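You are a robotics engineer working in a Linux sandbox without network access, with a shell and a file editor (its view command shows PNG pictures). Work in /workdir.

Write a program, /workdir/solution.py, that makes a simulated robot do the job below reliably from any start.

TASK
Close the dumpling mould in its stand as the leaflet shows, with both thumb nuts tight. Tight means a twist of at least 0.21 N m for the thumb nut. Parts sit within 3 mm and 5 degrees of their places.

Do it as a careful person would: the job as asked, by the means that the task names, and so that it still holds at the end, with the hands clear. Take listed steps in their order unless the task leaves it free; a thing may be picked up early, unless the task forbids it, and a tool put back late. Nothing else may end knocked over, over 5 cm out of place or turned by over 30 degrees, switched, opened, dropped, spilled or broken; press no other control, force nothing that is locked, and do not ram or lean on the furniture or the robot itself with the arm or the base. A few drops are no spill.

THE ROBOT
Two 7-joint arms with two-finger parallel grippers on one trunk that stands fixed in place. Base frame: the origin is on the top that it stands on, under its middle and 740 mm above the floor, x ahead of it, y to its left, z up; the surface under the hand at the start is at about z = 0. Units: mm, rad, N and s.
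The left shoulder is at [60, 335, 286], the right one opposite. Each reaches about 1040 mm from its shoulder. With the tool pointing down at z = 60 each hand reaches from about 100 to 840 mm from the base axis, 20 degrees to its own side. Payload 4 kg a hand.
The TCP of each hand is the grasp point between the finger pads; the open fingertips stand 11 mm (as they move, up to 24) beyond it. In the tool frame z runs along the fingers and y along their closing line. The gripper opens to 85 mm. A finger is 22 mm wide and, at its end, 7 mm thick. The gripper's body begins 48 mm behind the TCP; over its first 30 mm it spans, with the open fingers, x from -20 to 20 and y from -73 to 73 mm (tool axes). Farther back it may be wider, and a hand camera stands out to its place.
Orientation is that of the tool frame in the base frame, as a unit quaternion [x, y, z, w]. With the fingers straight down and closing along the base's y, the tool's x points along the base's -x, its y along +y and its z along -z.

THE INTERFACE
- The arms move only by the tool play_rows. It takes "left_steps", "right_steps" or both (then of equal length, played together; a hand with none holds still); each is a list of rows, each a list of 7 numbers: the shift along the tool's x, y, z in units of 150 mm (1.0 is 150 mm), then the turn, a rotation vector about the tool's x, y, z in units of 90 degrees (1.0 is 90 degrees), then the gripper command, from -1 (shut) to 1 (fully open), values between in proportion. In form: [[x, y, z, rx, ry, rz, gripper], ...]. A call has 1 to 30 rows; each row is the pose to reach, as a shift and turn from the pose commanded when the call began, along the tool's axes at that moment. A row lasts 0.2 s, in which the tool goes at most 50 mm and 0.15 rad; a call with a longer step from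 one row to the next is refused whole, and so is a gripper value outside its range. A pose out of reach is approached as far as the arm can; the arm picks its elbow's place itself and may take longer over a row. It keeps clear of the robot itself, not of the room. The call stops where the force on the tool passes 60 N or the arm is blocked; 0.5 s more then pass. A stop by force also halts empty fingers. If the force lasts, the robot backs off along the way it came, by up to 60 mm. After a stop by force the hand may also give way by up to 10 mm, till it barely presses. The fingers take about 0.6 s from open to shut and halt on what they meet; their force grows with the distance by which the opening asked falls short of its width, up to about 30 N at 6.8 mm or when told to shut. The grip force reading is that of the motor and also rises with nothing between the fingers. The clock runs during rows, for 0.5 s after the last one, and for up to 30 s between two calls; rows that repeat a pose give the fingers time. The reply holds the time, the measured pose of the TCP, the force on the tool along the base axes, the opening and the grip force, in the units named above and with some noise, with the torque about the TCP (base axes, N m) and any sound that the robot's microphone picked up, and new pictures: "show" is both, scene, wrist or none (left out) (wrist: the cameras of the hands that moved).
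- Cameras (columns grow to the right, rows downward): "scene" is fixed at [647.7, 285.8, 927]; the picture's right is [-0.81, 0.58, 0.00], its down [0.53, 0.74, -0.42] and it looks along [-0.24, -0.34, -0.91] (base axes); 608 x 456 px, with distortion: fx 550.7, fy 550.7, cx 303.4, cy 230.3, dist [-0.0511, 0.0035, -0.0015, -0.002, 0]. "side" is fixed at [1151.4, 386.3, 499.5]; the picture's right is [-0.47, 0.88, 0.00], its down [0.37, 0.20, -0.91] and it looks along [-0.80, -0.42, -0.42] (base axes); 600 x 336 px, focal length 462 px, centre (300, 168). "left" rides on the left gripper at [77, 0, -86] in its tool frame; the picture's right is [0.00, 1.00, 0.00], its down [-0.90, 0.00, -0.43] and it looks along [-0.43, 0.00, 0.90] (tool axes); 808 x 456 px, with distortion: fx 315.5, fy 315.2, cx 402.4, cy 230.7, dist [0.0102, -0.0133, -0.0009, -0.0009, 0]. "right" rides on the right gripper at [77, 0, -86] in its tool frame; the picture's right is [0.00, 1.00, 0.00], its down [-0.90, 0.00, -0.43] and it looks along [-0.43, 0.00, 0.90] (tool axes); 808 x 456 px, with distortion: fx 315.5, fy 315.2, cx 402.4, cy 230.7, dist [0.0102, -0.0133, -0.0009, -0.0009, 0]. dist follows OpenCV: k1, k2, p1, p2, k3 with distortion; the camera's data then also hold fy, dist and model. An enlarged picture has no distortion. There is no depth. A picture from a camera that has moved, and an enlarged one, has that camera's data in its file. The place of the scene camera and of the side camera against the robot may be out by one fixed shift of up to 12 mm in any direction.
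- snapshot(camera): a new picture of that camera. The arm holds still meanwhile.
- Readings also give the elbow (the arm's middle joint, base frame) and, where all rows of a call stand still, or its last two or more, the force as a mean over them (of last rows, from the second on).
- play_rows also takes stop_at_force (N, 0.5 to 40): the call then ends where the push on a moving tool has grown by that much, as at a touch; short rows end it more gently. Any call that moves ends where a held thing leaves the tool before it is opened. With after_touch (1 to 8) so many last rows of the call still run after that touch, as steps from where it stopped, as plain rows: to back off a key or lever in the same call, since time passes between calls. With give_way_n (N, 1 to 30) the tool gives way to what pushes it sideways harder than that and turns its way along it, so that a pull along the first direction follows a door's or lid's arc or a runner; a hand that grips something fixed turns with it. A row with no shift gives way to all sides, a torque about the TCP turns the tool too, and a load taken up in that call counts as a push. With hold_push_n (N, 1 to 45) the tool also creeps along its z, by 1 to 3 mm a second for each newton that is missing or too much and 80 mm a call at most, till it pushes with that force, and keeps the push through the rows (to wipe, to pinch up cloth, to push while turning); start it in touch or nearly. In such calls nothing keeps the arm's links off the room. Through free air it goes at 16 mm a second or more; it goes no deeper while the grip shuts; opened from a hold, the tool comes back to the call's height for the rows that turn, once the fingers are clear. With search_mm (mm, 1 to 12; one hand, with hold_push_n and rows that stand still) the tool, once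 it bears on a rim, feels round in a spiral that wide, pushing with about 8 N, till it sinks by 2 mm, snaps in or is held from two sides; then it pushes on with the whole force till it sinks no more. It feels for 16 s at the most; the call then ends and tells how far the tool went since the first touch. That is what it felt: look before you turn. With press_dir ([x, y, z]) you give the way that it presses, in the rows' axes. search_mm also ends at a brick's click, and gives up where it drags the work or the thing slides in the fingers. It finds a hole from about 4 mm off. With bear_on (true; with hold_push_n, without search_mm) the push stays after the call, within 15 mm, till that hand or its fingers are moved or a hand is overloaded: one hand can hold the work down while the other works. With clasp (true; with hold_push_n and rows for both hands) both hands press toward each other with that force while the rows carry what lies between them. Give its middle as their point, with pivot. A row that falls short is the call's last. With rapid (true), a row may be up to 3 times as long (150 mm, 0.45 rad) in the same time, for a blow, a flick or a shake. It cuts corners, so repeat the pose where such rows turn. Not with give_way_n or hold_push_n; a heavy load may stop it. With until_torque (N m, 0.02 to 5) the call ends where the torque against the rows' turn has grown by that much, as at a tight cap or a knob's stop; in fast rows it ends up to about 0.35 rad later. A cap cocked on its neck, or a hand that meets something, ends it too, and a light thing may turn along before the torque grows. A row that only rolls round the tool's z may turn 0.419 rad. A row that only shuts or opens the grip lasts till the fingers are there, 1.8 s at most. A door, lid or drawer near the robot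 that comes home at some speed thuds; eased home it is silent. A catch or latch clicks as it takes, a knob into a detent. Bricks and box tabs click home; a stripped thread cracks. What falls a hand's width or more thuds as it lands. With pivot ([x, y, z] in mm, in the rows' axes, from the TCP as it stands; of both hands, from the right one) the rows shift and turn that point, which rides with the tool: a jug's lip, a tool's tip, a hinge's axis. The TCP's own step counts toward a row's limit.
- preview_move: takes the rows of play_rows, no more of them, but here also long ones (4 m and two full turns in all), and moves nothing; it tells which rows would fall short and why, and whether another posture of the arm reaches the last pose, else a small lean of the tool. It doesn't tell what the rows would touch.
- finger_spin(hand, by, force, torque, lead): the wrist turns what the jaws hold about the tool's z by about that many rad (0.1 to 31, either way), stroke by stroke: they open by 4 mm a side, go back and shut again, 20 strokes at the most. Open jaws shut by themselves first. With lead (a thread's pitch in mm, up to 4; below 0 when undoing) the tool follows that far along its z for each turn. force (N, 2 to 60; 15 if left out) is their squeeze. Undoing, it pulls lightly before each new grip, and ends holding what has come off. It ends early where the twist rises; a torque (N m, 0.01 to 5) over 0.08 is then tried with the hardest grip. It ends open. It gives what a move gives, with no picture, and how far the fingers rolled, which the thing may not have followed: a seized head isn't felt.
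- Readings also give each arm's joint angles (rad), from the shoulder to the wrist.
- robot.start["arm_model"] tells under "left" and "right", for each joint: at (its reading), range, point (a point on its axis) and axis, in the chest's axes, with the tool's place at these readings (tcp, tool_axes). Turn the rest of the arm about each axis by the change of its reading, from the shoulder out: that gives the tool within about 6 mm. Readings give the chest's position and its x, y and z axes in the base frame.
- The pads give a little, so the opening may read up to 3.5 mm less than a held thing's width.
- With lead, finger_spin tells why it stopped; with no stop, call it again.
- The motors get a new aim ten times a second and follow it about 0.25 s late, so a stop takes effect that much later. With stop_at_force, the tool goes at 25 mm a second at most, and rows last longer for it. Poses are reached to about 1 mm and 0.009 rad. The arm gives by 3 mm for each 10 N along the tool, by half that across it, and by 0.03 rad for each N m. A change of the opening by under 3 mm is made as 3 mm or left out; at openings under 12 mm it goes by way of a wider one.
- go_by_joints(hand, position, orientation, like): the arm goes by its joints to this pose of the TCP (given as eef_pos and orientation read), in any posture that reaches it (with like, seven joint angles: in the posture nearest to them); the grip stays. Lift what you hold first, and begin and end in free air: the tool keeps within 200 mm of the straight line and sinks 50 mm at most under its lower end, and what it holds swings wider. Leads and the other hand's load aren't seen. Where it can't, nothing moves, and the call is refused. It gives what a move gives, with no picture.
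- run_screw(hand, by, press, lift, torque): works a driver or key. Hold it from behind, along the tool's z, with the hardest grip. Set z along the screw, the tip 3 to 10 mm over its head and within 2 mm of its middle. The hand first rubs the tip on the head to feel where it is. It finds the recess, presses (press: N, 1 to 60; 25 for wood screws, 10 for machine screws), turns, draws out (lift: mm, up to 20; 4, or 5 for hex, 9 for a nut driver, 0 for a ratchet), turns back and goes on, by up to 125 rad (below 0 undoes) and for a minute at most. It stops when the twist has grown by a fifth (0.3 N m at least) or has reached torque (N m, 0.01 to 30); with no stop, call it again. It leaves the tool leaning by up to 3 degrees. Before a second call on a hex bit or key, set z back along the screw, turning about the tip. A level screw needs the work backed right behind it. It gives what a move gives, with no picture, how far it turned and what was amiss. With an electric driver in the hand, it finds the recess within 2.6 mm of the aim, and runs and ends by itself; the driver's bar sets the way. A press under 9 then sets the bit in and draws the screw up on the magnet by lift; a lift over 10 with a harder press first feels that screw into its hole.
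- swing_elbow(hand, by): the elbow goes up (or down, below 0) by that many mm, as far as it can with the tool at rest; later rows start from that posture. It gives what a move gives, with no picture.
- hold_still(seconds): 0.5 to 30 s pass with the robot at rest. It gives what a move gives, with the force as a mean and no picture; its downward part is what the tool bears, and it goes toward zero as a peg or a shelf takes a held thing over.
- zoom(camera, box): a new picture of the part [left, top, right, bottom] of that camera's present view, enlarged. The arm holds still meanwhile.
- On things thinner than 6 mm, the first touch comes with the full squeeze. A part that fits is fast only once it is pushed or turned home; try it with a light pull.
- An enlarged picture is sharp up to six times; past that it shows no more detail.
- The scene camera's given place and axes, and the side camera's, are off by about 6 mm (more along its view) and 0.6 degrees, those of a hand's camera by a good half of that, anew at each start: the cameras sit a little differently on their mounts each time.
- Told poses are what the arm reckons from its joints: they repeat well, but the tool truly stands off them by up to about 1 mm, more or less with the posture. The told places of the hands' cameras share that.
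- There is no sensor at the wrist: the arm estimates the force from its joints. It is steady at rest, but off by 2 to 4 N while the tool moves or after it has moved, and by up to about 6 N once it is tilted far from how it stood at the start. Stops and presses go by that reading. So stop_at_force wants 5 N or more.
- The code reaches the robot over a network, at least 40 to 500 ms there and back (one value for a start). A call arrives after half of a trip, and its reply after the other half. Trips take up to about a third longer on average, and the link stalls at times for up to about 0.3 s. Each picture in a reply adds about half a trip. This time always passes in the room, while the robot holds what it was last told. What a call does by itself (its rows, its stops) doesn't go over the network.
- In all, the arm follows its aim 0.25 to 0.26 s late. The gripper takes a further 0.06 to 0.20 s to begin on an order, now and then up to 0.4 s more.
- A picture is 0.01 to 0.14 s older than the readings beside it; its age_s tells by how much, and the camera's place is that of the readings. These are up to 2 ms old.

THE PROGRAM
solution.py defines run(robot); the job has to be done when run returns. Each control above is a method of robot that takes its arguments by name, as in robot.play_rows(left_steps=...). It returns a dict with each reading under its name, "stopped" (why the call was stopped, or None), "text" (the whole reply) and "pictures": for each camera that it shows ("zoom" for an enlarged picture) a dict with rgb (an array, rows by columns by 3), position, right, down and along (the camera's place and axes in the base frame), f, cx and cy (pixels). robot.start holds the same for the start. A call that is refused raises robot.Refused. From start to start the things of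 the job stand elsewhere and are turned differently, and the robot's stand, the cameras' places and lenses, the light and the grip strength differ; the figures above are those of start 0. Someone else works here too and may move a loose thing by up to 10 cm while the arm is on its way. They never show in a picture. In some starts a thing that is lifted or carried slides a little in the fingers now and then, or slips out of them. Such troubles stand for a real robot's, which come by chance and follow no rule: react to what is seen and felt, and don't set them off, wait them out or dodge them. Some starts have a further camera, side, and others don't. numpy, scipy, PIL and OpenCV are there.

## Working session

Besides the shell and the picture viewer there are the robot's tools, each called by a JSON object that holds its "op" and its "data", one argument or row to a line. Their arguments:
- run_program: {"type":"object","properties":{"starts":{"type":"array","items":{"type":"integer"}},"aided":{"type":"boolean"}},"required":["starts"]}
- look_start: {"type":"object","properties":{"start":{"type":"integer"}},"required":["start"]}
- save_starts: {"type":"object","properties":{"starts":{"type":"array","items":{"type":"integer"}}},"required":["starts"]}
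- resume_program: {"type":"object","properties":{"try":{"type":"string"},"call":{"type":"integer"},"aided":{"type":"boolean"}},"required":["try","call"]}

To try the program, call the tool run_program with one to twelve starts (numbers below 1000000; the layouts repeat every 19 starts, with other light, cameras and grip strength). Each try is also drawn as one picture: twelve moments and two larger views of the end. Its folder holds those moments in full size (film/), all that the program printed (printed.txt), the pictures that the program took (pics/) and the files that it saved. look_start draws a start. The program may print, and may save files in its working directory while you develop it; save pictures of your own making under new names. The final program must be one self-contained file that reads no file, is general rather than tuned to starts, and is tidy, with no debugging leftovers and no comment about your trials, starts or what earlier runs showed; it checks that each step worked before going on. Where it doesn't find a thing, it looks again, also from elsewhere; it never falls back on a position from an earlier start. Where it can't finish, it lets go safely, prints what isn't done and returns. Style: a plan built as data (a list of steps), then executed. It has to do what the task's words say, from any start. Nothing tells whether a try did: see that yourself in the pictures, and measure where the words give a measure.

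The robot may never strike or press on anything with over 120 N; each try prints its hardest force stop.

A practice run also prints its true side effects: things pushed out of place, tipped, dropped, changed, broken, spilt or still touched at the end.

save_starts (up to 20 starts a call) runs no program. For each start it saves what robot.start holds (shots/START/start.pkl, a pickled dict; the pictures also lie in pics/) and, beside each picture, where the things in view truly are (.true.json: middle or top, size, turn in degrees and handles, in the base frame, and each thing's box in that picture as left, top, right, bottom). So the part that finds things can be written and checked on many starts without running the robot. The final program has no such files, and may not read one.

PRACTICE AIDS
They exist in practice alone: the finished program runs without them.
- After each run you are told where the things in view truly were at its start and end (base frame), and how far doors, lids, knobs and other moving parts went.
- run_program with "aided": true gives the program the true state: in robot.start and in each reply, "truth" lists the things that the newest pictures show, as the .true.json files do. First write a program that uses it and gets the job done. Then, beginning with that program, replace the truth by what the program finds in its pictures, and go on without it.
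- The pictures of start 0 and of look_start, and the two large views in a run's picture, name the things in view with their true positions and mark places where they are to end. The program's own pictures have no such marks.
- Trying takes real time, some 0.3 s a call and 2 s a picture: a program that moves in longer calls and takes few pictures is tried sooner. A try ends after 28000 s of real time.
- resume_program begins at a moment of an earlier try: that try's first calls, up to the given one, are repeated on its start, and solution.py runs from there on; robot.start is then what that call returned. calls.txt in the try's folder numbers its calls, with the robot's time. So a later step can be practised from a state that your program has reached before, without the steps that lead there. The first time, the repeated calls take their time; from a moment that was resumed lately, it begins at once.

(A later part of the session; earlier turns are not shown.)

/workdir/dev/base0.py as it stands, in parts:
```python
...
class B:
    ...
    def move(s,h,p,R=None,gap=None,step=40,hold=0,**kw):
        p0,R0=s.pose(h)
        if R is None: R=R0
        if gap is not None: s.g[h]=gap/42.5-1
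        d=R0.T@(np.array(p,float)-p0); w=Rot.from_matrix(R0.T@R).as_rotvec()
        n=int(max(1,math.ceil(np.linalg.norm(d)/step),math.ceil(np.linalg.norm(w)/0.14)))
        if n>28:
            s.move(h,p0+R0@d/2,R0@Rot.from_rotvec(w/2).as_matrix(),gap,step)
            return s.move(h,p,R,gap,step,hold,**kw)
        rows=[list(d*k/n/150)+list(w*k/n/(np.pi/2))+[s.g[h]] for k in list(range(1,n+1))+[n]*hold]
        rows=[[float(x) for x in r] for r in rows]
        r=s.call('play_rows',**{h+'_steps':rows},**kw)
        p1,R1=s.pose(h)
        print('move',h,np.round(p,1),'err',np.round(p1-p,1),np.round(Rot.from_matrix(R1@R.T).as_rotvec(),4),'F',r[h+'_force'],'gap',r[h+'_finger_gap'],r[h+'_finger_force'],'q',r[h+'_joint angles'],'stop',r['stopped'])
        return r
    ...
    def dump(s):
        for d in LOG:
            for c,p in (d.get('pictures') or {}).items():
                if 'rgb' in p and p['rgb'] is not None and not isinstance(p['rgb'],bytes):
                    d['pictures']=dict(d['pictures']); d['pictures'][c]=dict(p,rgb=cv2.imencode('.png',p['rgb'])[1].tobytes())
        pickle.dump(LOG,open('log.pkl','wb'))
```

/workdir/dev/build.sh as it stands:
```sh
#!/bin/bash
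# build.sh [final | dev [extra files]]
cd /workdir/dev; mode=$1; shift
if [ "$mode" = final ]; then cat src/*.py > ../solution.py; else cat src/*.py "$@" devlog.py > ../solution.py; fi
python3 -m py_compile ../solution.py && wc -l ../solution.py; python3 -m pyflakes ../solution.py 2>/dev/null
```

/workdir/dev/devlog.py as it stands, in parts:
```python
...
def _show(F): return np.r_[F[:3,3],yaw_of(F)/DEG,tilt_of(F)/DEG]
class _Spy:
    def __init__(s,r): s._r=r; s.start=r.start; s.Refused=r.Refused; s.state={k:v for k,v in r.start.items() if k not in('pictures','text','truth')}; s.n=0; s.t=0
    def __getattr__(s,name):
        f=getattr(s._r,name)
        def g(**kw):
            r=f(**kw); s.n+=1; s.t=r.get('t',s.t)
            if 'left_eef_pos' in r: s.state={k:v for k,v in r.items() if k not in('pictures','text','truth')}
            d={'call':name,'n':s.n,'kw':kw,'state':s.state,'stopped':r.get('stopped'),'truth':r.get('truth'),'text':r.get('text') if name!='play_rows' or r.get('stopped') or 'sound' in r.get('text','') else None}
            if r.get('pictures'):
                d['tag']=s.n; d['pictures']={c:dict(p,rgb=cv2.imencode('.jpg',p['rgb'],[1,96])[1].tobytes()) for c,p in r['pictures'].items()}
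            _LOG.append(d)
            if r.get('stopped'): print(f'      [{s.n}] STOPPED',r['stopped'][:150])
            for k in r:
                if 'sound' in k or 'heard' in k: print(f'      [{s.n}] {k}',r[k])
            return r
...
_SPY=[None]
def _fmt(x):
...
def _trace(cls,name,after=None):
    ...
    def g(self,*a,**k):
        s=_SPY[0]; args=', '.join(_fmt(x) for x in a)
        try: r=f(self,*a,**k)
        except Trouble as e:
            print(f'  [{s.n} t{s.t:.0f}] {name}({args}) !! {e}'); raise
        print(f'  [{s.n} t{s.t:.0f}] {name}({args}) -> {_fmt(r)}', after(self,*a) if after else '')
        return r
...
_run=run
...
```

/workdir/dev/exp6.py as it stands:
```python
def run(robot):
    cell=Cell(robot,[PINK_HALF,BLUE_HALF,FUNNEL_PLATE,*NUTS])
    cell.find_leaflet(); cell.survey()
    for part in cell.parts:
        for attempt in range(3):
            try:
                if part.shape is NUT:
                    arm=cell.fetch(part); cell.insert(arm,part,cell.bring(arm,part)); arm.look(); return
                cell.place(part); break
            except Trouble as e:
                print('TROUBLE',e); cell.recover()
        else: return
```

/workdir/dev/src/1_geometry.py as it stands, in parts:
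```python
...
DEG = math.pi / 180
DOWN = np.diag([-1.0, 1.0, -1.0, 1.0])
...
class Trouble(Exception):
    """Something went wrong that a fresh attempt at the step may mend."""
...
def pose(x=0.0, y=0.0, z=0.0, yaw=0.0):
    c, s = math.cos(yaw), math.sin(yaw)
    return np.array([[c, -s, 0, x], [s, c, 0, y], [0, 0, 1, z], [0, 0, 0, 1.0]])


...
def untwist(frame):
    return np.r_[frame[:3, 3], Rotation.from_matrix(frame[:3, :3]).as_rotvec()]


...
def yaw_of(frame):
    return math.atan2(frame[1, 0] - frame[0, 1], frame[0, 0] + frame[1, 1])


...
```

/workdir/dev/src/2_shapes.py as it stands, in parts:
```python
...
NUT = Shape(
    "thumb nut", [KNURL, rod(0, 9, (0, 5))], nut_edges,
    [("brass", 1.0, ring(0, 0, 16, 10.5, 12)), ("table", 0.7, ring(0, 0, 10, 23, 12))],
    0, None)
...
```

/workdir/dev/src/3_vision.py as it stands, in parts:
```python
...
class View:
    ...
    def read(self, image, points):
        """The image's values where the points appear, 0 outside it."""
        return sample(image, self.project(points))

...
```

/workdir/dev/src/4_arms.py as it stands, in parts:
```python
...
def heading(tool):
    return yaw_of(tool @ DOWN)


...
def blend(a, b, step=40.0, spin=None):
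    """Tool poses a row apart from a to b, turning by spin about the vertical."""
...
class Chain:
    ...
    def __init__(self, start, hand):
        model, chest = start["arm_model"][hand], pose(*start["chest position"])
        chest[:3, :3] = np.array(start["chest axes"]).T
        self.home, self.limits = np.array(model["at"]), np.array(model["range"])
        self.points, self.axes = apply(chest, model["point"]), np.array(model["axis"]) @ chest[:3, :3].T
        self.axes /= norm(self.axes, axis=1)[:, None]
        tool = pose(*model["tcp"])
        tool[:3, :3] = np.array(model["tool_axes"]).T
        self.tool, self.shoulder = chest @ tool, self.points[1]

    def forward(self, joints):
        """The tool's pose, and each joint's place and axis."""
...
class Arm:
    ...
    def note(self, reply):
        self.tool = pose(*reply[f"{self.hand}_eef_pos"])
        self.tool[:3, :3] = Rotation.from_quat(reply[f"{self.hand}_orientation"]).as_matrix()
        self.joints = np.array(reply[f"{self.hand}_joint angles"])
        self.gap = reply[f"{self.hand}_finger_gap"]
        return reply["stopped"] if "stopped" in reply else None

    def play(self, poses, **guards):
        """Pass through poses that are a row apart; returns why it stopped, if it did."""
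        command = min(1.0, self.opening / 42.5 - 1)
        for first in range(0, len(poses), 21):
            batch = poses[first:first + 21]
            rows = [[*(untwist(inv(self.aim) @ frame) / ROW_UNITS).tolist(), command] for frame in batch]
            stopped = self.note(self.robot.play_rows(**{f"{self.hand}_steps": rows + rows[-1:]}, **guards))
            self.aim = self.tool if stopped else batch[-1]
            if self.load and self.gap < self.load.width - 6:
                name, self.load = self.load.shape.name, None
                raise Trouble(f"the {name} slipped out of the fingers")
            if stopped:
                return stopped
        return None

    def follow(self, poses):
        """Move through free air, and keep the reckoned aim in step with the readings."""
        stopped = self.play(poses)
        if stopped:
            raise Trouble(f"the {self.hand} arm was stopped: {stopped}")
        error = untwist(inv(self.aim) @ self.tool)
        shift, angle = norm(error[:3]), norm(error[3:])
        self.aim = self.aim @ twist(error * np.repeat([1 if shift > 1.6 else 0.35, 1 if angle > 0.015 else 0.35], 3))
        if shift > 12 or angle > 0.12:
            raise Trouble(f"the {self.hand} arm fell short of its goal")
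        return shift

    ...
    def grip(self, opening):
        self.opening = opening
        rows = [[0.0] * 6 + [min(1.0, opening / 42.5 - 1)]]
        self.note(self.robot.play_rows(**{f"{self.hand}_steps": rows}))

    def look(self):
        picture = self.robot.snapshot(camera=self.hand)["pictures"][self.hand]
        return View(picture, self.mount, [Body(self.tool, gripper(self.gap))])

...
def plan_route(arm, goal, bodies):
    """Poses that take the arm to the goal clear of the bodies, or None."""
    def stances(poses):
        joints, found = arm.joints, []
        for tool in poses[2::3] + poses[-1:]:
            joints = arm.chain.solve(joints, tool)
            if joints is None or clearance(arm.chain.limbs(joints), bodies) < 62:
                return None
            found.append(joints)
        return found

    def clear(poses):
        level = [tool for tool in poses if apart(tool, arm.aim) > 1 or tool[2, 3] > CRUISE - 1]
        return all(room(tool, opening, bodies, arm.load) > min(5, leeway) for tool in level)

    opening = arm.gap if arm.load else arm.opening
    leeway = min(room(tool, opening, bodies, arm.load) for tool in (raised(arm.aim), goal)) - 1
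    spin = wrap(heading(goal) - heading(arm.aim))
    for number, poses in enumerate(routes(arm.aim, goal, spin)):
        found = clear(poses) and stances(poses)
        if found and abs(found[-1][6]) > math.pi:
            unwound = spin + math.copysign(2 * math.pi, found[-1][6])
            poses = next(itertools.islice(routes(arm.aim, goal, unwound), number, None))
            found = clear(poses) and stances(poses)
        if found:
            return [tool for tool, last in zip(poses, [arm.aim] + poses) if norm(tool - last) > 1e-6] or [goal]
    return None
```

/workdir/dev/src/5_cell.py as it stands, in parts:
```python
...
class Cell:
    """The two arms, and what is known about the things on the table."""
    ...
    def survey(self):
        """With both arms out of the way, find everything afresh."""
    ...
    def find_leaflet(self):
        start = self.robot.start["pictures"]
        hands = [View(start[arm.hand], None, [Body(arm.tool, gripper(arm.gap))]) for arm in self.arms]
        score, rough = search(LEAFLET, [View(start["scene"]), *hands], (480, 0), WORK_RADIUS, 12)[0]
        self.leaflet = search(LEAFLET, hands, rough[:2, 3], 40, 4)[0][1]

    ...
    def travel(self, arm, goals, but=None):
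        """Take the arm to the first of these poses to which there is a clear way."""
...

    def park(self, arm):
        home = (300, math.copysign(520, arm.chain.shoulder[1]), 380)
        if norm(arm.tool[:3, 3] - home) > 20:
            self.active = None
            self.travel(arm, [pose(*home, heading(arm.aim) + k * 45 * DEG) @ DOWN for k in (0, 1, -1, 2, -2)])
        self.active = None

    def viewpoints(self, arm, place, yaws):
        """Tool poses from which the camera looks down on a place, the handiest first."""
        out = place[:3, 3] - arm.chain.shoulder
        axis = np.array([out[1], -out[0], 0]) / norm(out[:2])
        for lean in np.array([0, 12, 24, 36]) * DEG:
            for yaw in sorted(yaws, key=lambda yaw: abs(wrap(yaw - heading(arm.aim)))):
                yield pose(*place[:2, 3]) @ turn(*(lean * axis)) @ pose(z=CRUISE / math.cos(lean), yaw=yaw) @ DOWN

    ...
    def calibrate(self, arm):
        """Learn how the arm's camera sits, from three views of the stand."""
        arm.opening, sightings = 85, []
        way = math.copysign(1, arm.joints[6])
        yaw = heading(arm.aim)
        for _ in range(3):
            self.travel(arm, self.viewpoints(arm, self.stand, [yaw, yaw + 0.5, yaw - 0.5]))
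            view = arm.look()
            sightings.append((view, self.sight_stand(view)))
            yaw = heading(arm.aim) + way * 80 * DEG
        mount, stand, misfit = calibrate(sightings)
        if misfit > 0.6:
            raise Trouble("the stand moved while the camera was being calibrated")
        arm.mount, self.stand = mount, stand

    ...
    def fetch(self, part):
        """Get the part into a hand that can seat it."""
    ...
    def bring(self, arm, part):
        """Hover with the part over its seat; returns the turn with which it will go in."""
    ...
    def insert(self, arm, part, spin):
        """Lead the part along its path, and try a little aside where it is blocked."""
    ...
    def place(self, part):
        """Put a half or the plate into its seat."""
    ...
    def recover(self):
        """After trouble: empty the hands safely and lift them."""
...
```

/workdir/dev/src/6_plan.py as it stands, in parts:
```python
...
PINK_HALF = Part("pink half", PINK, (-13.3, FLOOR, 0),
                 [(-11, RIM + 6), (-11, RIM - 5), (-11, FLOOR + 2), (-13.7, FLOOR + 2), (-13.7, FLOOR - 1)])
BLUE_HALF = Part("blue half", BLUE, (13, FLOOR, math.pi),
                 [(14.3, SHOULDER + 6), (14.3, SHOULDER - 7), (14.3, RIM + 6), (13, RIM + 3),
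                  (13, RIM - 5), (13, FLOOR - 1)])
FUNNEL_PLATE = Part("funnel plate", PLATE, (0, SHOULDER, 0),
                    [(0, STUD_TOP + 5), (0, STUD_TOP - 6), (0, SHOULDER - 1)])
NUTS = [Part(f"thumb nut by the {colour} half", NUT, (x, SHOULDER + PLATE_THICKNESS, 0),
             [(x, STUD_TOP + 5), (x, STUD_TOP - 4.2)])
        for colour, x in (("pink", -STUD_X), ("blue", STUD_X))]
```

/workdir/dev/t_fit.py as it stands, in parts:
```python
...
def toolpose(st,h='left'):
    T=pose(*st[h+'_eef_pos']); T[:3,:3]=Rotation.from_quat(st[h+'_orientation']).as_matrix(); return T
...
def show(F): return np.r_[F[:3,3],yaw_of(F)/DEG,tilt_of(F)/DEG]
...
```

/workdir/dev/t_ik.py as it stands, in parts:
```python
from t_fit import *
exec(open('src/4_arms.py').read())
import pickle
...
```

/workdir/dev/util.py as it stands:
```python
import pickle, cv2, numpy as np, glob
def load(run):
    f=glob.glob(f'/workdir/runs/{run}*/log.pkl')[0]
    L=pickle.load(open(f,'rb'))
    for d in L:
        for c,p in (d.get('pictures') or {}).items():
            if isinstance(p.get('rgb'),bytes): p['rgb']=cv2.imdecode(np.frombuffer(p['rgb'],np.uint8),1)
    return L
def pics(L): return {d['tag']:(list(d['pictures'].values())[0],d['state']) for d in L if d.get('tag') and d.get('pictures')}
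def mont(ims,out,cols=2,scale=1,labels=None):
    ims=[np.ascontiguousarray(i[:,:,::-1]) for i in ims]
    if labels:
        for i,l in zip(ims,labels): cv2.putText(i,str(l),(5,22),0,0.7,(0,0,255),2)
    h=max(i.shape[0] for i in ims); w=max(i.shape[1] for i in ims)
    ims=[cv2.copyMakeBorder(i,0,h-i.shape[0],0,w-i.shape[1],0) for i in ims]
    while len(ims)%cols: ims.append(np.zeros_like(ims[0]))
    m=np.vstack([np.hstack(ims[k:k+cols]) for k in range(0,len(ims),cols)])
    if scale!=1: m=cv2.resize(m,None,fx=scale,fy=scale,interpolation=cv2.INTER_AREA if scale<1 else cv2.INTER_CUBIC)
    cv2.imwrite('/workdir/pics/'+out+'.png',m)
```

{"op": "run_program", "data": {
  "starts": [16]
}}

```text
start 16: the program crashed; ended at 17 s after 6 calls; force stops 0; side effects: none; picture: runs/008_start16/film.png
truly, at the start (base frame, mm): mould stand middle [426.0, 44.0, 41.0], turned 102.0 degrees; pink mould half middle [406.0, 225.0, 26.0], turned -173.0 degrees; blue mould half middle [406.0, -126.0, 26.0], turned -26.0 degrees; funnel plate middle [449.0, 370.0, 16.0], turned 4.0 degrees; thumb nut middle [227.0, 68.0, 9.0], turned -22.0 degrees; thumb nut middle [285.0, 79.0, 9.0], turned 94.0 degrees; leaflet middle [663.0, 114.0, 133.0], turned -94.0 degrees
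truly, at the end (base frame, mm): mould stand middle [426.0, 44.0, 41.0], turned 102.0 degrees; pink mould half middle [406.0, 225.0, 26.0], turned -173.0 degrees; blue mould half middle [406.0, -126.0, 26.0], turned -26.0 degrees; funnel plate middle [449.0, 370.0, 16.0], turned 4.0 degrees; thumb nut middle [227.0, 68.0, 9.0], turned -22.0 degrees; thumb nut middle [285.0, 79.0, 9.0], turned 94.0 degrees
  [0 t0] find_leaflet() -> None [568.   124.     0.   -95.51   0.  ]
  [3 t12] travel(left, ([300.   520.   380.    -0.11   0.  ], [300.   520.   380.    44.89   0.  ], [300.   520.   380.   -45.11   0.  ], [300.   520.   380.    89.89   0.  ], [300.   520.   380.   -90.11   0.  ])) -> None at [299.4  520.5  379.7   -0.11   0.26] q7 -2.47 gap 85.1
  [6 t17] travel(right, ([ 300. -520.  380.    0.    0.], [ 300. -520.  380.   45.    0.], [ 300. -520.  380.  -45.    0.], [ 300. -520.  380.   90.    0.], [ 300. -520.  380.  -90.    0.])) !! the right arm fell short of its goal
  [6 t17] survey() !! the right arm fell short of its goal
cpu 1 calls 6
Traceback (most recent call last):
  File "solution.py", line 1236, in run
    try: _run(_SPY[0])
         ~~~~^^^^^^^^^
  File "solution.py", line 1170, in run
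    cell.find_leaflet(); cell.survey()
                         ~~~~~~~~~~~^^
  File "solution.py", line 1218, in g
    try: r=f(self,*a,**k)
           ~^^^^^^^^^^^^^
  File "solution.py", line 824, in survey
    self.park(arm)
    ~~~~~~~~~^^^^^
  File "solution.py", line 860, in park
    self.travel(arm, [pose(*home, heading(arm.aim) + k * 45 * DEG) @ DOWN for k in (0, 1, -1, 2, -2)])
    ~~~~~~~~~~~^^^^^^^^^^^^^^^^^^^^^^^^^^^^^^^^^^^^^^^^^^^^^^^^^^^^^^^^^^^^^^^^^^^^^^^^^^^^^^^^^^^^^^^
  File "solution.py", line 1218, in g
    try: r=f(self,*a,**k)
           ~^^^^^^^^^^^^^
  File "solution.py", line 851, in travel
    if arm.follow(route) > 1.0:
       ~~~~~~~~~~^^^^^^^
  File "solution.py", line 620, in follow
    raise Trouble(f"the {self.hand} arm fell short of its goal")
<run_path>.Trouble: the right arm fell short of its goal
```

```bash
cd /workdir/dev; cat > t_log.py <<'EOF'
from t_fit import *
L=load(sys.argv[1]); a=int(sys.argv[2]); b=int(sys.argv[3])
for e in L:
    if a<=e['n']<=b:
        st=e['state']; hs=[h for h in('left','right') if h+'_steps' in e['kw'] or e['kw'].get('hand')==h]
        for h in hs:
            rows=e['kw'].get(h+'_steps')
            print(e['n'],st['t'],e['call'],h,len(rows) if rows else '',np.array(rows[-1])*[150,150,150,90,90,90,1] if rows else e['kw'],{k:v for k,v in e['kw'].items() if 'steps' not in k and rows},show(toolpose(st,h)@DOWN),'F',st[h+'_force'],'Tz',st[h+'_ft_torque'][2],'gap',st[h+'_finger_gap'],np.array(st[h+'_joint angles']),e['stopped'] or '')
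        if not hs: print(e['n'],e['call'],e['kw'])
EOF
python3 t_log.py 008 0 10; python3 -c "
import pickle; d=pickle.load(open('/workdir/shots/16/start.pkl','rb')); print(d['left_joint angles'],d['right_joint angles'],d['right_eef_pos'])"
```

```text
1 5.4 play_rows left 22 [  63.91  174.83  -56.89   -0.     -0.   -168.      1.  ] {} [372.2  320.2  314.7  167.94   0.11] F [1.7, -0.2, 0.4] Tz -0.06 gap 85.1 [-0.1   0.02 -0.13  1.81  0.01  1.31  0.18] 
2 10.5 play_rows left 22 [ -98.86 -157.72  -56.89   -0.     -0.   -168.      1.  ] {} [308.   495.7  372.   -23.79   0.11] F [0.7, -0.3, 1.3] Tz -0.14 gap 85.1 [-0.44 -0.04  0.14  1.69  0.    1.49 -2.14] 
3 11.9 play_rows left 4 [ 18.5   19.1   -8.13   0.     0.   -24.     1.  ] {} [299.4  520.5  379.7   -0.11   0.26] F [1.1, 1.7, 0.7] Tz -0.1 gap 85.1 [-0.49 -0.03  0.18  1.65  0.    1.51 -2.47] 
4 15.0 play_rows right 22 [  56.09 -155.77  -31.64   -0.     -0.   -168.      1.  ] {} [ 392.4  -260.2   326.3    79.61    0.51] F [0.3, 1.8, 1.4] Tz -0.06 gap 85.1 [-0.55  1.09 -2.21  1.7   0.94  2.05  3.06] 
5 15.9 play_rows right 22 [ -22.48  164.03  -31.64   -0.     -0.   -168.      1.  ] {} [ 391.4  -258.7   326.4    80.1     0.41] F [0.7, 0.2, -0.7] Tz -0.03 gap 85.1 [-0.54  1.09 -2.21  1.7   0.94  2.05  3.06] 
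6 16.9 play_rows right 4 [ -1.73 -23.59  -4.52   0.     0.   -24.     1.  ] {} [ 390.5  -257.9   325.2    80.51    0.41] F [-0.8, 0.4, -0.2] Tz -0.02 gap 85.1 [-0.54  1.09 -2.21  1.71  0.94  2.05  3.06] 
[0.007, 0.377, -0.623, 1.634, 0.232, 1.206, 2.463] [-0.251, 0.293, -0.829, 1.599, 0.22, 1.347, 2.536] [420.2, -186.2, 312.2]
```

```bash
cd /workdir/dev; python3 - <<'EOF'
p='src/4_arms.py'; s=open(p).read()
s=s.replace("""        self.tool, self.shoulder = chest @ tool, self.points[1]
""","""        self.tool, self.shoulder = chest @ tool, self.points[1]
        self.winding = round(-self.axes[6] @ self.tool[:3, 2])  # last joint's turn per turn of the heading
""")
s=s.replace("unwound = spin + math.copysign(2 * math.pi, found[-1][6])","unwound = spin - arm.chain.winding * math.copysign(2 * math.pi, found[-1][6])")
s=s.replace("""            self.aim = self.tool if stopped else batch[-1]
""","""            error = untwist(inv(batch[-1]) @ self.tool)
            if not stopped and (norm(error[:3]) > 12 or norm(error[3:]) > 0.12):
                stopped = "it fell short of its goal"
            self.aim = self.tool if stopped else batch[-1]
""")
s=s.replace("""        if shift > 12 or angle > 0.12:
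            raise Trouble(f"the {self.hand} arm fell short of its goal")
""","")
open(p,'w').write(s)
p='src/5_cell.py'; s=open(p).read()
old=s[s.index("    def park(self, arm):"):s.index("    def viewpoints")]
new='''    def park(self, arm):
        """Swing an arm out to its own side."""
        home = (300, math.copysign(520, arm.chain.shoulder[1]), 380)
        self.active = None
        if norm(arm.tool[:3, 3] - home) > 20:
            (x0, y0, _), (x1, y1, _) = np.array([arm.tool[:3, 3], home]) - arm.chain.shoulder
            yaw = heading(arm.aim) + math.atan2(y1, x1) - math.atan2(y0, x0)
            self.travel(arm, [pose(*home, yaw + k * 45 * DEG) @ DOWN for k in (0, 1, -1, 2, -2)])
            self.active = None

'''
s=s.replace(old,new)
s=s.replace("way = math.copysign(1, arm.joints[6])","way = -arm.chain.winding * math.copysign(1, arm.joints[6])")
open(p,'w').write(s)
p='devlog.py'; s=open(p).read()
s=s.replace("s=_SPY[0]; args=', '.join(_fmt(x) for x in a)","s=_SPY[0]; args=', '.join(_fmt(x) for x in (a[:1] if name=='travel' else a))")
open(p,'w').write(s)
EOF
python3 - <<'EOF'
import pickle,numpy as np
for s in range(19):
    d=pickle.load(open(f'/workdir/shots/{s}/start.pkl','rb')); print(s,[np.round(np.dot(d['arm_model'][h]['axis'][6],d['arm_model'][h]['tool_axes'][2])) for h in('left','right')],d['left_joint angles'],d['right_joint angles'])
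EOF
wc -l src/*; ./build.sh dev exp6.py
```

```text
0 [np.float64(1.0), np.float64(-1.0)] [-0.04, 0.405, -0.693, 1.662, 0.276, 1.176, 2.423] [-0.293, 0.311, -0.93, 1.494, 0.25, 1.461, 2.499]
1 [np.float64(1.0), np.float64(-1.0)] [-0.52, 0.494, -1.045, 1.58, 0.438, 1.323, 2.559] [-0.168, 0.347, -0.798, 1.616, 0.257, 1.286, 2.468]
2 [np.float64(1.0), np.float64(-1.0)] [-0.644, 0.497, -1.422, 1.714, 0.503, 1.374, 2.276] [0.175, 0.351, -0.478, 1.395, 0.159, 1.435, 2.491]
3 [np.float64(1.0), np.float64(-1.0)] [-0.11, 0.38, -0.794, 1.559, 0.276, 1.321, 2.424] [0.005, 0.393, -0.628, 1.658, 0.248, 1.171, 2.445]
4 [np.float64(1.0), np.float64(-1.0)] [-0.087, 0.295, -0.684, 1.503, 0.187, 1.41, 2.536] [-0.182, 0.346, -0.813, 1.607, 0.258, 1.3, 2.47]
5 [np.float64(1.0), np.float64(-1.0)] [-0.384, 0.48, -0.902, 1.534, 0.384, 1.314, 2.578] [-0.168, 0.578, -0.808, 1.464, 0.424, 1.279, 2.463]
6 [np.float64(1.0), np.float64(-1.0)] [-0.166, 0.316, -0.75, 1.632, 0.223, 1.283, 2.519] [-0.421, 0.599, -1.127, 1.484, 0.543, 1.398, 2.412]
7 [np.float64(1.0), np.float64(-1.0)] [-0.005, 0.325, -0.648, 1.44, 0.194, 1.442, 2.499] [-0.354, 0.335, -1.009, 1.545, 0.284, 1.417, 2.468]
8 [np.float64(1.0), np.float64(-1.0)] [-0.473, 0.333, -1.107, 1.602, 0.302, 1.393, 2.475] [-0.042, 0.38, -0.726, 1.548, 0.26, 1.311, 2.433]
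9 [np.float64(1.0), np.float64(-1.0)] [0.867, 0.572, 1.368, 1.696, -0.574, 1.356, -2.539] [0.009, 0.391, -0.693, 1.511, 0.253, 1.33, 2.417]
10 [np.float64(1.0), np.float64(-1.0)] [-0.075, 0.216, -0.559, 1.536, 0.117, 1.419, 2.649] [0.012, 0.36, -0.654, 1.496, 0.22, 1.361, 2.459]
11 [np.float64(1.0), np.float64(-1.0)] [-0.424, 0.595, -1.119, 1.494, 0.538, 1.389, 2.417] [-0.014, 0.353, -0.693, 1.442, 0.225, 1.424, 2.459]
12 [np.float64(1.0), np.float64(-1.0)] [-0.3, 0.529, -0.899, 1.485, 0.419, 1.326, 2.51] [-0.353, 0.553, -0.97, 1.511, 0.464, 1.323, 2.477]
13 [np.float64(1.0), np.float64(-1.0)] [-0.55, 0.367, -1.21, 1.644, 0.349, 1.375, 2.433] [0.023, 0.365, -0.632, 1.543, 0.22, 1.307, 2.461]
14 [np.float64(1.0), np.float64(-1.0)] [-0.063, 0.202, -0.508, 1.602, 0.099, 1.363, 2.686] [-0.065, 0.368, -0.705, 1.616, 0.25, 1.248, 2.456]
15 [np.float64(1.0), np.float64(-1.0)] [-0.251, 0.4, -0.695, 1.443, 0.255, 1.389, 2.693] [0.024, 0.363, -0.654, 1.466, 0.222, 1.388, 2.452]
16 [np.float64(1.0), np.float64(-1.0)] [0.007, 0.377, -0.623, 1.634, 0.232, 1.206, 2.463] [-0.251, 0.293, -0.829, 1.599, 0.22, 1.347, 2.536]
17 [np.float64(1.0), np.float64(-1.0)] [-0.742, 0.616, -1.339, 1.696, 0.618, 1.333, 2.428] [-0.223, 0.333, -0.867, 1.55, 0.258, 1.377, 2.475]
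18 [np.float64(1.0), np.float64(-1.0)] [0.112, 0.316, -0.513, 1.379, 0.154, 1.487, 2.525] [-0.136, 0.319, -0.773, 1.501, 0.227, 1.41, 2.501]
  167 src/1_geometry.py
  113 src/2_shapes.py
  225 src/3_vision.py
  210 src/4_arms.py
  445 src/5_cell.py
   12 src/6_plan.py
 1172 total
1244 ../solution.py
```

{"op": "run_program", "data": {
  "starts": [16],
  "aided": true
}}

```text
start 16: the program ran to its end; ended at 146 s after 111 calls; force stops 0; side effects: mm nut1 is still touched; picture: runs/009_start16/film.png
truly, at the start (base frame, mm): mould stand middle [426.0, 44.0, 41.0], turned 102.0 degrees; pink mould half middle [406.0, 225.0, 26.0], turned -173.0 degrees; blue mould half middle [406.0, -126.0, 26.0], turned -26.0 degrees; funnel plate middle [449.0, 370.0, 16.0], turned 4.0 degrees; thumb nut middle [227.0, 68.0, 9.0], turned -22.0 degrees; thumb nut middle [285.0, 79.0, 9.0], turned 94.0 degrees; leaflet middle [663.0, 114.0, 133.0], turned -94.0 degrees
truly, at the end (base frame, mm): mould stand middle [426.0, 44.0, 41.0], turned 102.0 degrees; pink mould half middle [428.0, 32.0, 40.0], turned 102.0 degrees; blue mould half middle [423.0, 56.0, 40.0], turned -78.0 degrees; funnel plate middle [426.0, 44.0, 82.0], turned 102.0 degrees; thumb nut middle [227.0, 68.0, 9.0], turned -22.0 degrees; thumb nut middle [436.0, -7.0, 88.0], turned 135.0 degrees; leaflet middle [663.0, 114.0, 133.0], turned -94.0 degrees
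44.    86.96 101.58   0.27]))) -> Fit([426.08  43.89   0.01 101.59   0.01] q0.83 n135) 
  [85 t113] feel([ 425.32   44.15  109.15 -168.63    0.22]) -> True err [ 0.18  0.05 -0.25] F [0.5, 1.0, -0.4]
  [86 t115] feel([ 425.32   44.15   98.15 -168.63    0.22]) -> True err [ 0.08 -0.25  0.65] F [1.1, 1.0, 1.5]
  [87 t115] sight_load(left, _) -> Body([426.05  43.88  65.78 101.5    0.03]) hold [ 0.82  0.23 33.01] [ -0.16   0.35 -89.97]
  [87 t115] insert(left, funnel plate, [0. 0. 0. 0. 0.]) -> None 
  [91 t119] sight_stand(_) -> Fit([426.25  44.18   0.01 101.59   0.01] q0.94 n157) 
  [91 t119] is_seated(_, funnel plate) -> True 
  [91 t119] place(funnel plate) -> None 
  [93 t122] travel(left) -> None at [ 286.6    77.8   145.7  -168.52    0.11] q7 -0.99 gap 52.1
  [94 t122] refresh(_, [286.18  77.38]) -> ((thumb nut, [285.61  79.1   -0.01   0.     0.  ]), (thumb nut, [228.17  68.26  -0.     0.     0.  ])) 
  [94 t122] inspect(thumb nut, [286.18  77.38   0.     0.     0.  ]) -> [285.61  79.1   -0.01   0.     0.  ] 
  [94 t122] choose_grasp(thumb nut by the pink half, [285.61  79.1   -0.01   0.     0.  ]) -> (left, Grasp([ 0.  0. 30. 30.  0.] w30 m18 c0.0), True) 
  [96 t130] travel(left) -> None at [285.3   79.1   67.9   30.13   0.23] q7 1.29 gap 47.9
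  [99 t133] feel([285.5   79.37  29.97  30.01   0.  ]) -> True err [-0.   -0.07 -0.07] F [0.9, 0.7, 1.4]
  [102 t136] pick(left, thumb nut, [285.61  79.1   -0.01   0.     0.  ], Grasp([ 0.  0. 30. 30.  0.] w30 m18 c0.0)) -> None at [285.8   79.7   54.6   30.13   0.16] q7 1.27 gap 30.0
  [104 t140] travel(left) -> None at [436.5   -7.1  145.    71.29   0.16] q7 0.95 gap 30.0
  [105 t140] sight_load(left, _) -> Body([436.64  -7.51 114.47  41.17   0.37]) hold [ 0.33 -0.35 30.53] [  0.14   0.18 -30.12]
  [105 t140] sight_stand(_, (Body([436.64  -7.51 114.47  41.17   0.37]))) -> Fit([426.56  44.59  -0.03 101.22   0.01] q0.75 n104) 
  [107 t142] sight_load(left, _) -> Body([436.77  -6.26  86.81  41.33   0.07]) hold [ 0.64 -0.88 30.79] [  0.14   0.23 -30.12]
  [107 t142] sight_stand(_, (Body([436.77  -6.26  86.81  41.33   0.07]))) -> Fit([426.78  44.39   0.   101.22   0.01] q0.75 n86) 
  [109 t145] feel([436.13  -5.79 108.59  71.34   0.26]) -> True err [ 0.07 -0.21  0.91] F [0.7, 1.6, 3.6]
  [110 t145] sight_load(left, _) -> Body([437.13  -6.09  78.54  41.33   0.18]) hold [-0.14 -0.79 30.96] [  0.05   0.3  -30.12]
  [110 t145] insert(left, thumb nut by the pink half, [  0.   0.   0. -60.   0.]) -> None 
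cpu 7 calls 111
```

```bash
cd /workdir; cut -c1-230 runs/009_start16/printed.txt | head -90
```

```text
  [0 t0] find_leaflet() -> None [568.   124.     0.   -95.51   0.  ]
  [2 t4] travel(left) -> None at [300.   519.6  380.    64.42   0.26] q7 2.69 gap 85.1
  [3 t7] travel(right) -> None at [ 299.5  -520.1   380.    -60.      0.26] q7 2.78 gap 85.1
  [4 t7] survey() -> None [450.   50.    0.  104.4   0. ]((pink half, [430.  230.    0.   14.4   0. ]), (blue half, [ 435.  -120.     0.   129.6    0. ]), (funnel plate, [470.   375.     0.     5.14   0.  ]), (thumb nut, [307.  85
  [6 t13] travel(left) -> None at [449.9   50.3  145.8   64.52   0.26] q7 1.10 gap 85.1
  [7 t13] sight_stand(_) -> Fit([428.04  41.78   4.64 101.74   0.22] q0.91 n300) 
  [8 t15] travel(left) -> None at [427.8   42.3  145.2  115.48   0.23] q7 0.32 gap 85.1
  [9 t15] sight_stand(_) -> Fit([429.06  43.96   4.86 101.71   0.21] q0.85 n282) 
  [10 t18] travel(left) -> None at [429.    44.6  145.2  166.79   0.26] q7 -0.44 gap 85.1
  [11 t18] sight_stand(_) -> Fit([428.07  46.28   4.53 101.69   0.29] q0.81 n270) 
  [11 t18] calibrate(left) -> None [ 1.42 -1.11  4.7 ] [-0.07  0.26  0.12] [426.29  44.06   0.05 101.71   0.  ]
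  [12 t20] travel(left) -> None at [ 429.1   230.3   145.1  -165.75    0.36] q7 -0.44 gap 85.1
  [13 t20] refresh(_, [430. 230.]) -> ((pink half, [407.73 225.03  -0.03   6.95   0.01]), (funnel plate, [449.84 369.4   -0.06   3.68   0.02]), (thumb nut, [229.28  68.89   0.     0.     0.  ]), (thumb nut, [286.65  79.74  -0.01  
  [13 t20] inspect(pink half, [430.  230.    0.   14.4   0. ]) -> [ 407.73  225.03   -0.03 -173.05    0.01] 
  [13 t20] choose_grasp(pink half, [ 407.73  225.03   -0.03 -173.05    0.01]) -> (left, Grasp([ 0.  0. 40.  0.  0.] w52 m18 c0.0), True) 
  [14 t22] travel(left) -> None at [ 407.4   224.8    78.   -173.      0.11] q7 -0.35 gap 70.3
  [17 t26] feel([ 407.65  225.17   39.97 -173.32    0.01]) -> True err [-0.35  0.43  0.33] F [0.7, -0.2, 0.5]
  [20 t30] pick(left, pink half, [ 407.73  225.03   -0.03 -173.05    0.01], Grasp([ 0.  0. 40.  0.  0.] w52 m18 c0.0)) -> None at [ 408.2   225.7    64.8  -173.35    0.  ] q7 -0.34 gap 52.1
  [21 t33] travel(left) -> None at [429.1   32.8  145.1  101.77   0.34] q7 0.51 gap 52.1
  [22 t33] sight_load(left, _) -> Body([429.75  33.38 105.13 101.69   0.4 ]) hold [-0.59 -0.94 39.97] [-0.03  0.11 -0.08]
  [22 t33] sight_stand(_, (Body([429.75  33.38 105.13 101.69   0.4 ]))) -> Fit([426.23  44.07   0.12 101.75   0.01] q0.87 n204) 
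  [24 t36] sight_load(left, _) -> Body([428.15  33.85  30.8  101.62   0.28]) hold [-0.3  -0.92 39.7 ] [ 0.    0.14 -0.15]
  [24 t36] sight_stand(_, (Body([428.15  33.85  30.8  101.62   0.28]))) -> Fit([426.15  44.05   0.14 101.65   0.03] q0.90 n160) 
  [26 t39] feel([427.55  32.71  59.9  101.8    0.14]) -> True err [ 0.15 -0.41 -0.2 ] F [1.0, -0.3, 0.8]
  [27 t40] feel([427.55  32.71  55.7  101.8    0.14]) -> True err [ 0.35 -0.41 -0.6 ] F [1.1, -0.2, 0.6]
  [28 t42] feel([428.1   30.06  55.7  101.8    0.14]) -> True err [ 0.3  -0.26 -0.6 ] F [1.4, 0.4, 0.0]
  [29 t43] feel([428.1   30.06  52.7  101.8    0.14]) -> True err [ 0.6  -0.26  0.7 ] F [0.9, 0.8, 2.9]
  [30 t43] sight_load(left, _) -> Body([429.38  30.82  13.43 101.89   0.11]) hold [-0.63 -0.85 39.98] [0.02 0.22 0.12]
  [30 t43] insert(left, pink half, [0. 0. 0. 0. 0.]) -> None 
  [34 t47] sight_stand(_) -> Fit([426.17  43.62   0.19 101.75   0.  ] q0.86 n266) 
  [34 t47] is_seated(_, pink half) -> True 
  [34 t47] place(pink half) -> None 
  [35 t50] travel(left) -> None at [ 434.6  -120.1   145.5   129.54    0.32] q7 -0.08 gap 61.9
  [36 t50] refresh(_, [ 435. -120.]) -> ((blue half, [ 406.84 -126.11   -0.06  154.3     0.01]), (thumb nut, [286.18  77.38   0.     0.     0.  ]), (thumb nut, [240.51  55.86  -0.01   0.     0.  ])) 
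  [36 t50] inspect(blue half, [ 435.  -120.     0.   129.6    0. ]) -> [ 406.84 -126.11   -0.06  -25.7     0.01] 
  [36 t50] choose_grasp(blue half, [ 406.84 -126.11   -0.06  -25.7     0.01]) -> (left, Grasp([  0.   0.  40. 180.   0.] w52 m18 c0.0), True) 
  [37 t52] travel(left) -> None at [ 406.8  -126.     77.7   154.23    0.26] q7 -0.51 gap 69.9
  [40 t56] feel([ 406.63 -126.05   39.81  154.11    0.  ]) -> True err [-0.13 -0.15  0.09] F [0.7, -0.6, 0.1]
  [43 t60] pick(left, blue half, [ 406.84 -126.11   -0.06  -25.7     0.01], Grasp([  0.   0.  40. 180.   0.] w52 m18 c0.0)) -> None at [ 407.1  -126.4    64.9   154.23    0.34] q7 -0.51 gap 52.1
  [44 t62] travel(left) -> None at [423.2   58.   144.7  101.93   0.41] q7 0.53 gap 52.1
  [45 t62] sight_load(left, _) -> Body([423.76  58.68 104.47 -78.25   0.44]) hold [-0.84 -0.66 40.23] [  0.04  -0.17 179.82]
  [45 t62] sight_stand(_, (Body([423.76  58.68 104.47 -78.25   0.44]))) -> Fit([425.97  44.1   -0.02 101.71   0.02] q0.84 n224) 
  [47 t64] sight_load(left, _) -> Body([423.12  58.01  71.93 -78.16   0.05]) hold [-0.93 -0.67 40.07] [  0.04  -0.12 179.82]
  [47 t64] sight_stand(_, (Body([423.12  58.01  71.93 -78.16   0.05]))) -> Fit([425.92  44.25   0.01 101.71   0.01] q0.87 n188) 
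  [49 t68] feel([422.5   57.18  99.07 101.89   0.08]) -> True err [-0.3  -0.18  0.13] F [-0.7, 0.2, -0.4]
  [50 t71] feel([422.5   57.18  71.27 101.89   0.08]) -> True err [-0.1   0.62 -0.07] F [0.4, -0.2, 0.4]
  [51 t73] feel([422.76  55.9   68.27 101.89   0.08]) -> True err [-0.26 -0.    0.13] F [0.5, -0.9, -0.2]
  [52 t74] feel([422.76  55.9   60.27 101.89   0.08]) -> True err [-0.26 -0.1  -0.47] F [1.1, 0.8, 0.2]
  [53 t76] feel([422.76  55.9   53.07 101.89   0.08]) -> True err [-0.16 -0.4   1.03] F [1.1, 0.6, 3.4]
  [54 t76] sight_load(left, _) -> Body([423.2   56.86  14.27 -78.23   0.34]) hold [-1.21 -0.76 39.83] [ -0.55  -0.19 179.75]
  [54 t76] insert(left, blue half, [0. 0. 0. 0. 0.]) -> None 
  [58 t80] sight_stand(_) -> Fit([426.08  44.04   0.02 101.68   0.02] q0.89 n248) 
  [58 t80] is_seated(_, blue half) -> True 
  [58 t80] place(blue half) -> None 
  [60 t84] travel(left) -> None at [449.9  368.8  144.9  102.02   0.11] q7 1.30 gap 62.3
  [61 t84] refresh(_, [449.84 369.4 ]) -> ((funnel plate, [449.87 369.35  -0.01   3.75   0.01])) 
  [61 t84] inspect(funnel plate, [449.84 369.4   -0.06   3.68   0.02]) -> [449.87 369.35  -0.01   3.75   0.01] 
  [61 t84] choose_grasp(funnel plate, [449.87 369.35  -0.01   3.75   0.01]) -> (left, Grasp([ 0.  0. 33. 90.  0.] w42 m18 c0.0), True) 
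  [64 t88] travel(left) -> None at [449.5  369.7   71.7   93.73   0.16] q7 1.36 gap 59.3
  [65 t88] pick(left, funnel plate, [449.87 369.35  -0.01   3.75   0.01], Grasp([ 0.  0. 33. 90.  0.] w42 m18 c0.0)) !! the funnel plate has moved
  [65 t88] place(funnel plate) !! the funnel plate has moved
TROUBLE the funnel plate has moved
  [67 t91] recover() -> None 
  [68 t92] travel(left) -> None at [449.9  369.3  145.    93.73   0.16] q7 1.42 gap 69.2
  [69 t92] refresh(_, [449.87 369.35]) -> ((funnel plate, [504.15 381.09  -0.06   5.1    0.02])) 
  [70 t94] travel(left) -> None at [503.9  381.8  145.    93.56   0.36] q7 1.44 gap 69.2
  [71 t94] refresh(_, [504.15 381.09]) -> ((funnel plate, [504.23 380.96  -0.04   5.02   0.01])) 
  [71 t94] inspect(funnel plate, [449.87 369.35  -0.01   3.75   0.01]) -> [504.23 380.96  -0.04   5.02   0.01] 
  [71 t94] choose_grasp(funnel plate, [504.23 380.96  -0.04   5.02   0.01]) -> (left, Grasp([ 0.  0. 33. 90.  0.] w42 m18 c0.0), True) 
  [72 t96] travel(left) -> None at [504.3  380.7   71.2   94.94   0.16] q7 1.37 gap 60.4
  [75 t99] feel([504.25 381.13  32.85  95.06   0.04]) -> True err [ 0.35  0.27 -0.25] F [0.4, 1.4, 2.3]
  [78 t103] pick(left, funnel plate, [504.23 380.96  -0.04   5.02   0.01], Grasp([ 0.  0. 33. 90.  0.] w42 m18 c0.0)) -> None at [504.9  381.5   57.6   94.94   0.  ] q7 1.36 gap 42.2
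  [79 t107] travel(left) -> None at [ 425.8    43.8   145.4  -168.52    0.26] q7 -0.80 gap 42.2
  [80 t107] sight_load(left, _) -> Body([426.71  43.65 112.37 101.62   0.25]) hold [ 0.94  0.21 33.03] [ -0.1    0.15 -89.85]
  [80 t107] sight_stand(_, (Body([426.71  43.65 112.37 101.62   0.25]))) -> Fit([426.35  44.07   0.01 101.6    0.01] q0.77 n132) 
  [83 t110] sight_load(left, _) -> Body([426.24  44.    86.96 101.58   0.27]) hold [ 0.83  0.43 33.14] [ -0.14   0.2  -89.78]
  [83 t110] sight_stand(_, (Body([426.24  44.    86.96 101.58   0.27]))) -> Fit([426.08  43.89   0.01 101.59   0.01] q0.83 n135) 
  [85 t113] feel([ 425.32   44.15  109.15 -168.63    0.22]) -> True err [ 0.18  0.05 -0.25] F [0.5, 1.0, -0.4]
  [86 t115] feel([ 425.32   44.15   98.15 -168.63    0.22]) -> True err [ 0.08 -0.25  0.65] F [1.1, 1.0, 1.5]
  [87 t115] sight_load(left, _) -> Body([426.05  43.88  65.78 101.5    0.03]) hold [ 0.82  0.23 33.01] [ -0.16   0.35 -89.97]
  [87 t115] insert(left, funnel plate, [0. 0. 0. 0. 0.]) -> None 
  [91 t119] sight_stand(_) -> Fit([426.25  44.18   0.01 101.59   0.01] q0.94 n157) 
  [91 t119] is_seated(_, funnel plate) -> True 
  [91 t119] place(funnel plate) -> None 
  [93 t122] travel(left) -> None at [ 286.6    77.8   145.7  -168.52    0.11] q7 -0.99 gap 52.1
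  [94 t122] refresh(_, [286.18  77.38]) -> ((thumb nut, [285.61  79.1   -0.01   0.     0.  ]), (thumb nut, [228.17  68.26  -0.     0.     0.  ])) 
  [94 t122] inspect(thumb nut, [286.18  77.38   0.     0.     0.  ]) -> [285.61  79.1   -0.01   0.     0.  ] 
  [94 t122] choose_grasp(thumb nut by the pink half, [285.61  79.1   -0.01   0.     0.  ]) -> (left, Grasp([ 0.  0. 30. 30.  0.] w30 m18 c0.0), True) 
  [96 t130] travel(left) -> None at [285.3   79.1   67.9   30.13   0.23] q7 1.29 gap 47.9
  [99 t133] feel([285.5   79.37  29.97  30.01   0.  ]) -> True err [-0.   -0.07 -0.07] F [0.9, 0.7, 1.4]
```

View /workdir/runs/009_start16/film.png

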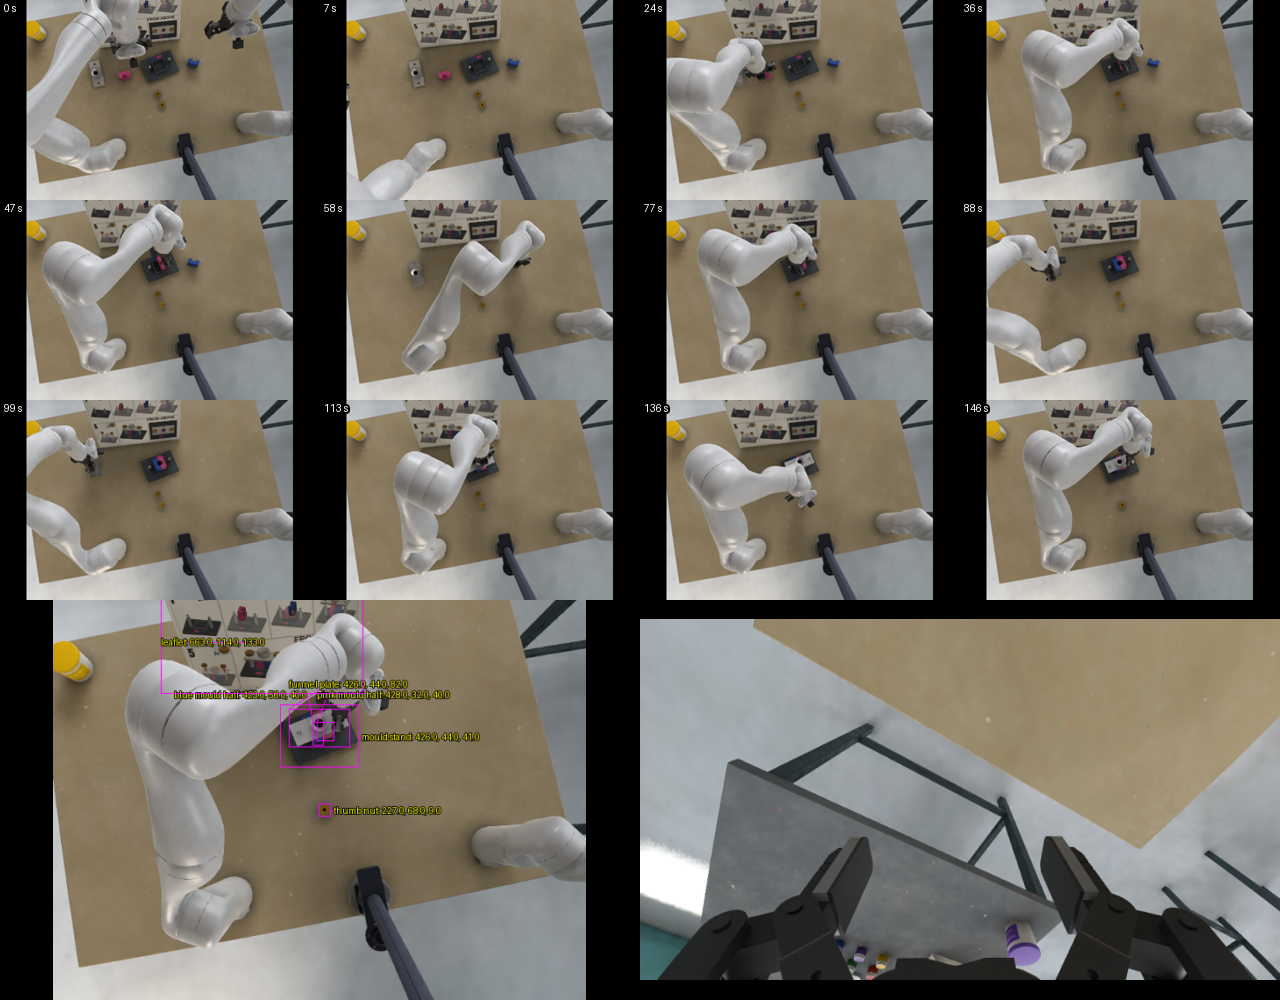

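```bash
cd /workdir; tail -5 runs/009_start16/calls.txt | cut -c1-200; cd dev; python3 - <<'EOF'
p='devlog.py'; s=open(p).read()
s=s.replace("""s.n=0; s.t=0
""","""s.n=0; s.t=0; s.old={}
    def resume(s,run,upto):
        import glob
        folder=glob.glob(f'/workdir/runs/{run}*')[0]
        L=_pk.load(open(folder+'/log.pkl','rb'))
        s.start=_pk.load(open(folder+'/start.pkl','rb')) if glob.glob(folder+'/start.pkl') else _pk.load(open('/workdir/shots/'+folder.split('start')[-1]+'/start.pkl','rb'))
        s.old={d['n']:d for d in L if d['n']<=upto}
""")
s=s.replace("""            r=f(**kw); s.n+=1;""","""            if s.n+1 in s.old:
                d=s.old[s.n+1]; assert d['call']==name,(d['n'],d['call'],name)
                r=dict(d['state'],stopped=d['stopped'],text=d['text'] or '',truth=d['truth'],pictures={c:dict(p,rgb=cv2.imdecode(np.frombuffer(p['rgb'],np.uint8),1)) for c,p in d.get('pictures',{}).items()})
                if s.n+1==len(s.old): print('======== live from here')
            else: r=f(**kw)
            s.n+=1;""")
s=s.replace("cv2.imencode('.jpg',p['rgb'],[1,96])","cv2.imencode('.png',p['rgb'])")
s=s.replace("""    try: _run(_SPY[0])""","""    if 'RESUME' in globals(): _SPY[0].resume(*RESUME)
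    _pk.dump(_SPY[0].start,open('start.pkl','wb'))
    try: _run(_SPY[0])""")
open(p,'w').write(s)
EOF
cat > exp7.py <<'EOF'
RESUME=('009',111)
def run(robot):
    cell=Cell(robot,[PINK_HALF,BLUE_HALF,FUNNEL_PLATE,*NUTS])
    cell.find_leaflet(); cell.survey()
    for part in cell.parts:
        for attempt in range(3):
            try:
                if part.shape is NUT:
                    arm=cell.fetch(part); cell.insert(arm,part,cell.bring(arm,part)); arm.look(); return nut(cell,arm,part)
                cell.place(part); break
            except Trouble as e:
                print('TROUBLE',e); cell.recover()
def nut(cell,arm,part):
    robot=cell.robot; h=arm.hand; arm.load=None
    def rep(tag):
        st=robot.state; print(tag,robot.n,st['t'],_show(arm.tool@DOWN),'F',st[h+'_force'],'T',st[h+'_ft_torque'],'gap',arm.gap,st[h+'_finger_force'],'q7',arm.joints[6])
    def truth():
        r=robot.snapshot(camera=h); print('    truth',[(t['centre'],t['yaw'],t['tilt']) for t in r['truth'] if 'nut' in t['name'] or 'stand' in t['name']])
    rep('start'); truth()
    c=arm.aim[:3,3].copy(); mid=yaw_of(cell.stand)
    def at(yaw,dz): return pose(*c,mid+yaw*DEG)@pose(z=dz)@DOWN
    z=0
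    arm.play(blend(arm.aim,at(-50,z))); rep('turn'); truth()
    for k in range(4):
        arm.grip(40); rep('open')
        arm.play(blend(arm.aim,at(50,z))); rep('back')
        arm.grip(0); rep('shut'); z-=.35
        arm.play(blend(arm.aim,at(-50,z))); rep('turn'); truth()
    arm.grip(40); rep('open')
    for y in (-70,-90,-110):
        arm.play(blend(arm.aim,at(y,z))); rep('sweep')
    arm.play(blend(arm.aim,at(0,z))); arm.play(blend(arm.aim,at(90,z))); rep('sweep')
    for k in range(4):
        r=robot.finger_spin(hand=h,by=12,force=15,torque=0.3,lead=1.25); arm.note(r); rep('spin'); print(r['fingers rolled'],r['strokes']); truth()
        if r['stopped']: break
EOF
./build.sh dev exp7.py
```

```text
107 141.8 s snapshot
108 143.2 s play_rows
109 145.1 s play_rows
110 145.2 s snapshot
111 145.5 s snapshot
1280 ../solution.py
```

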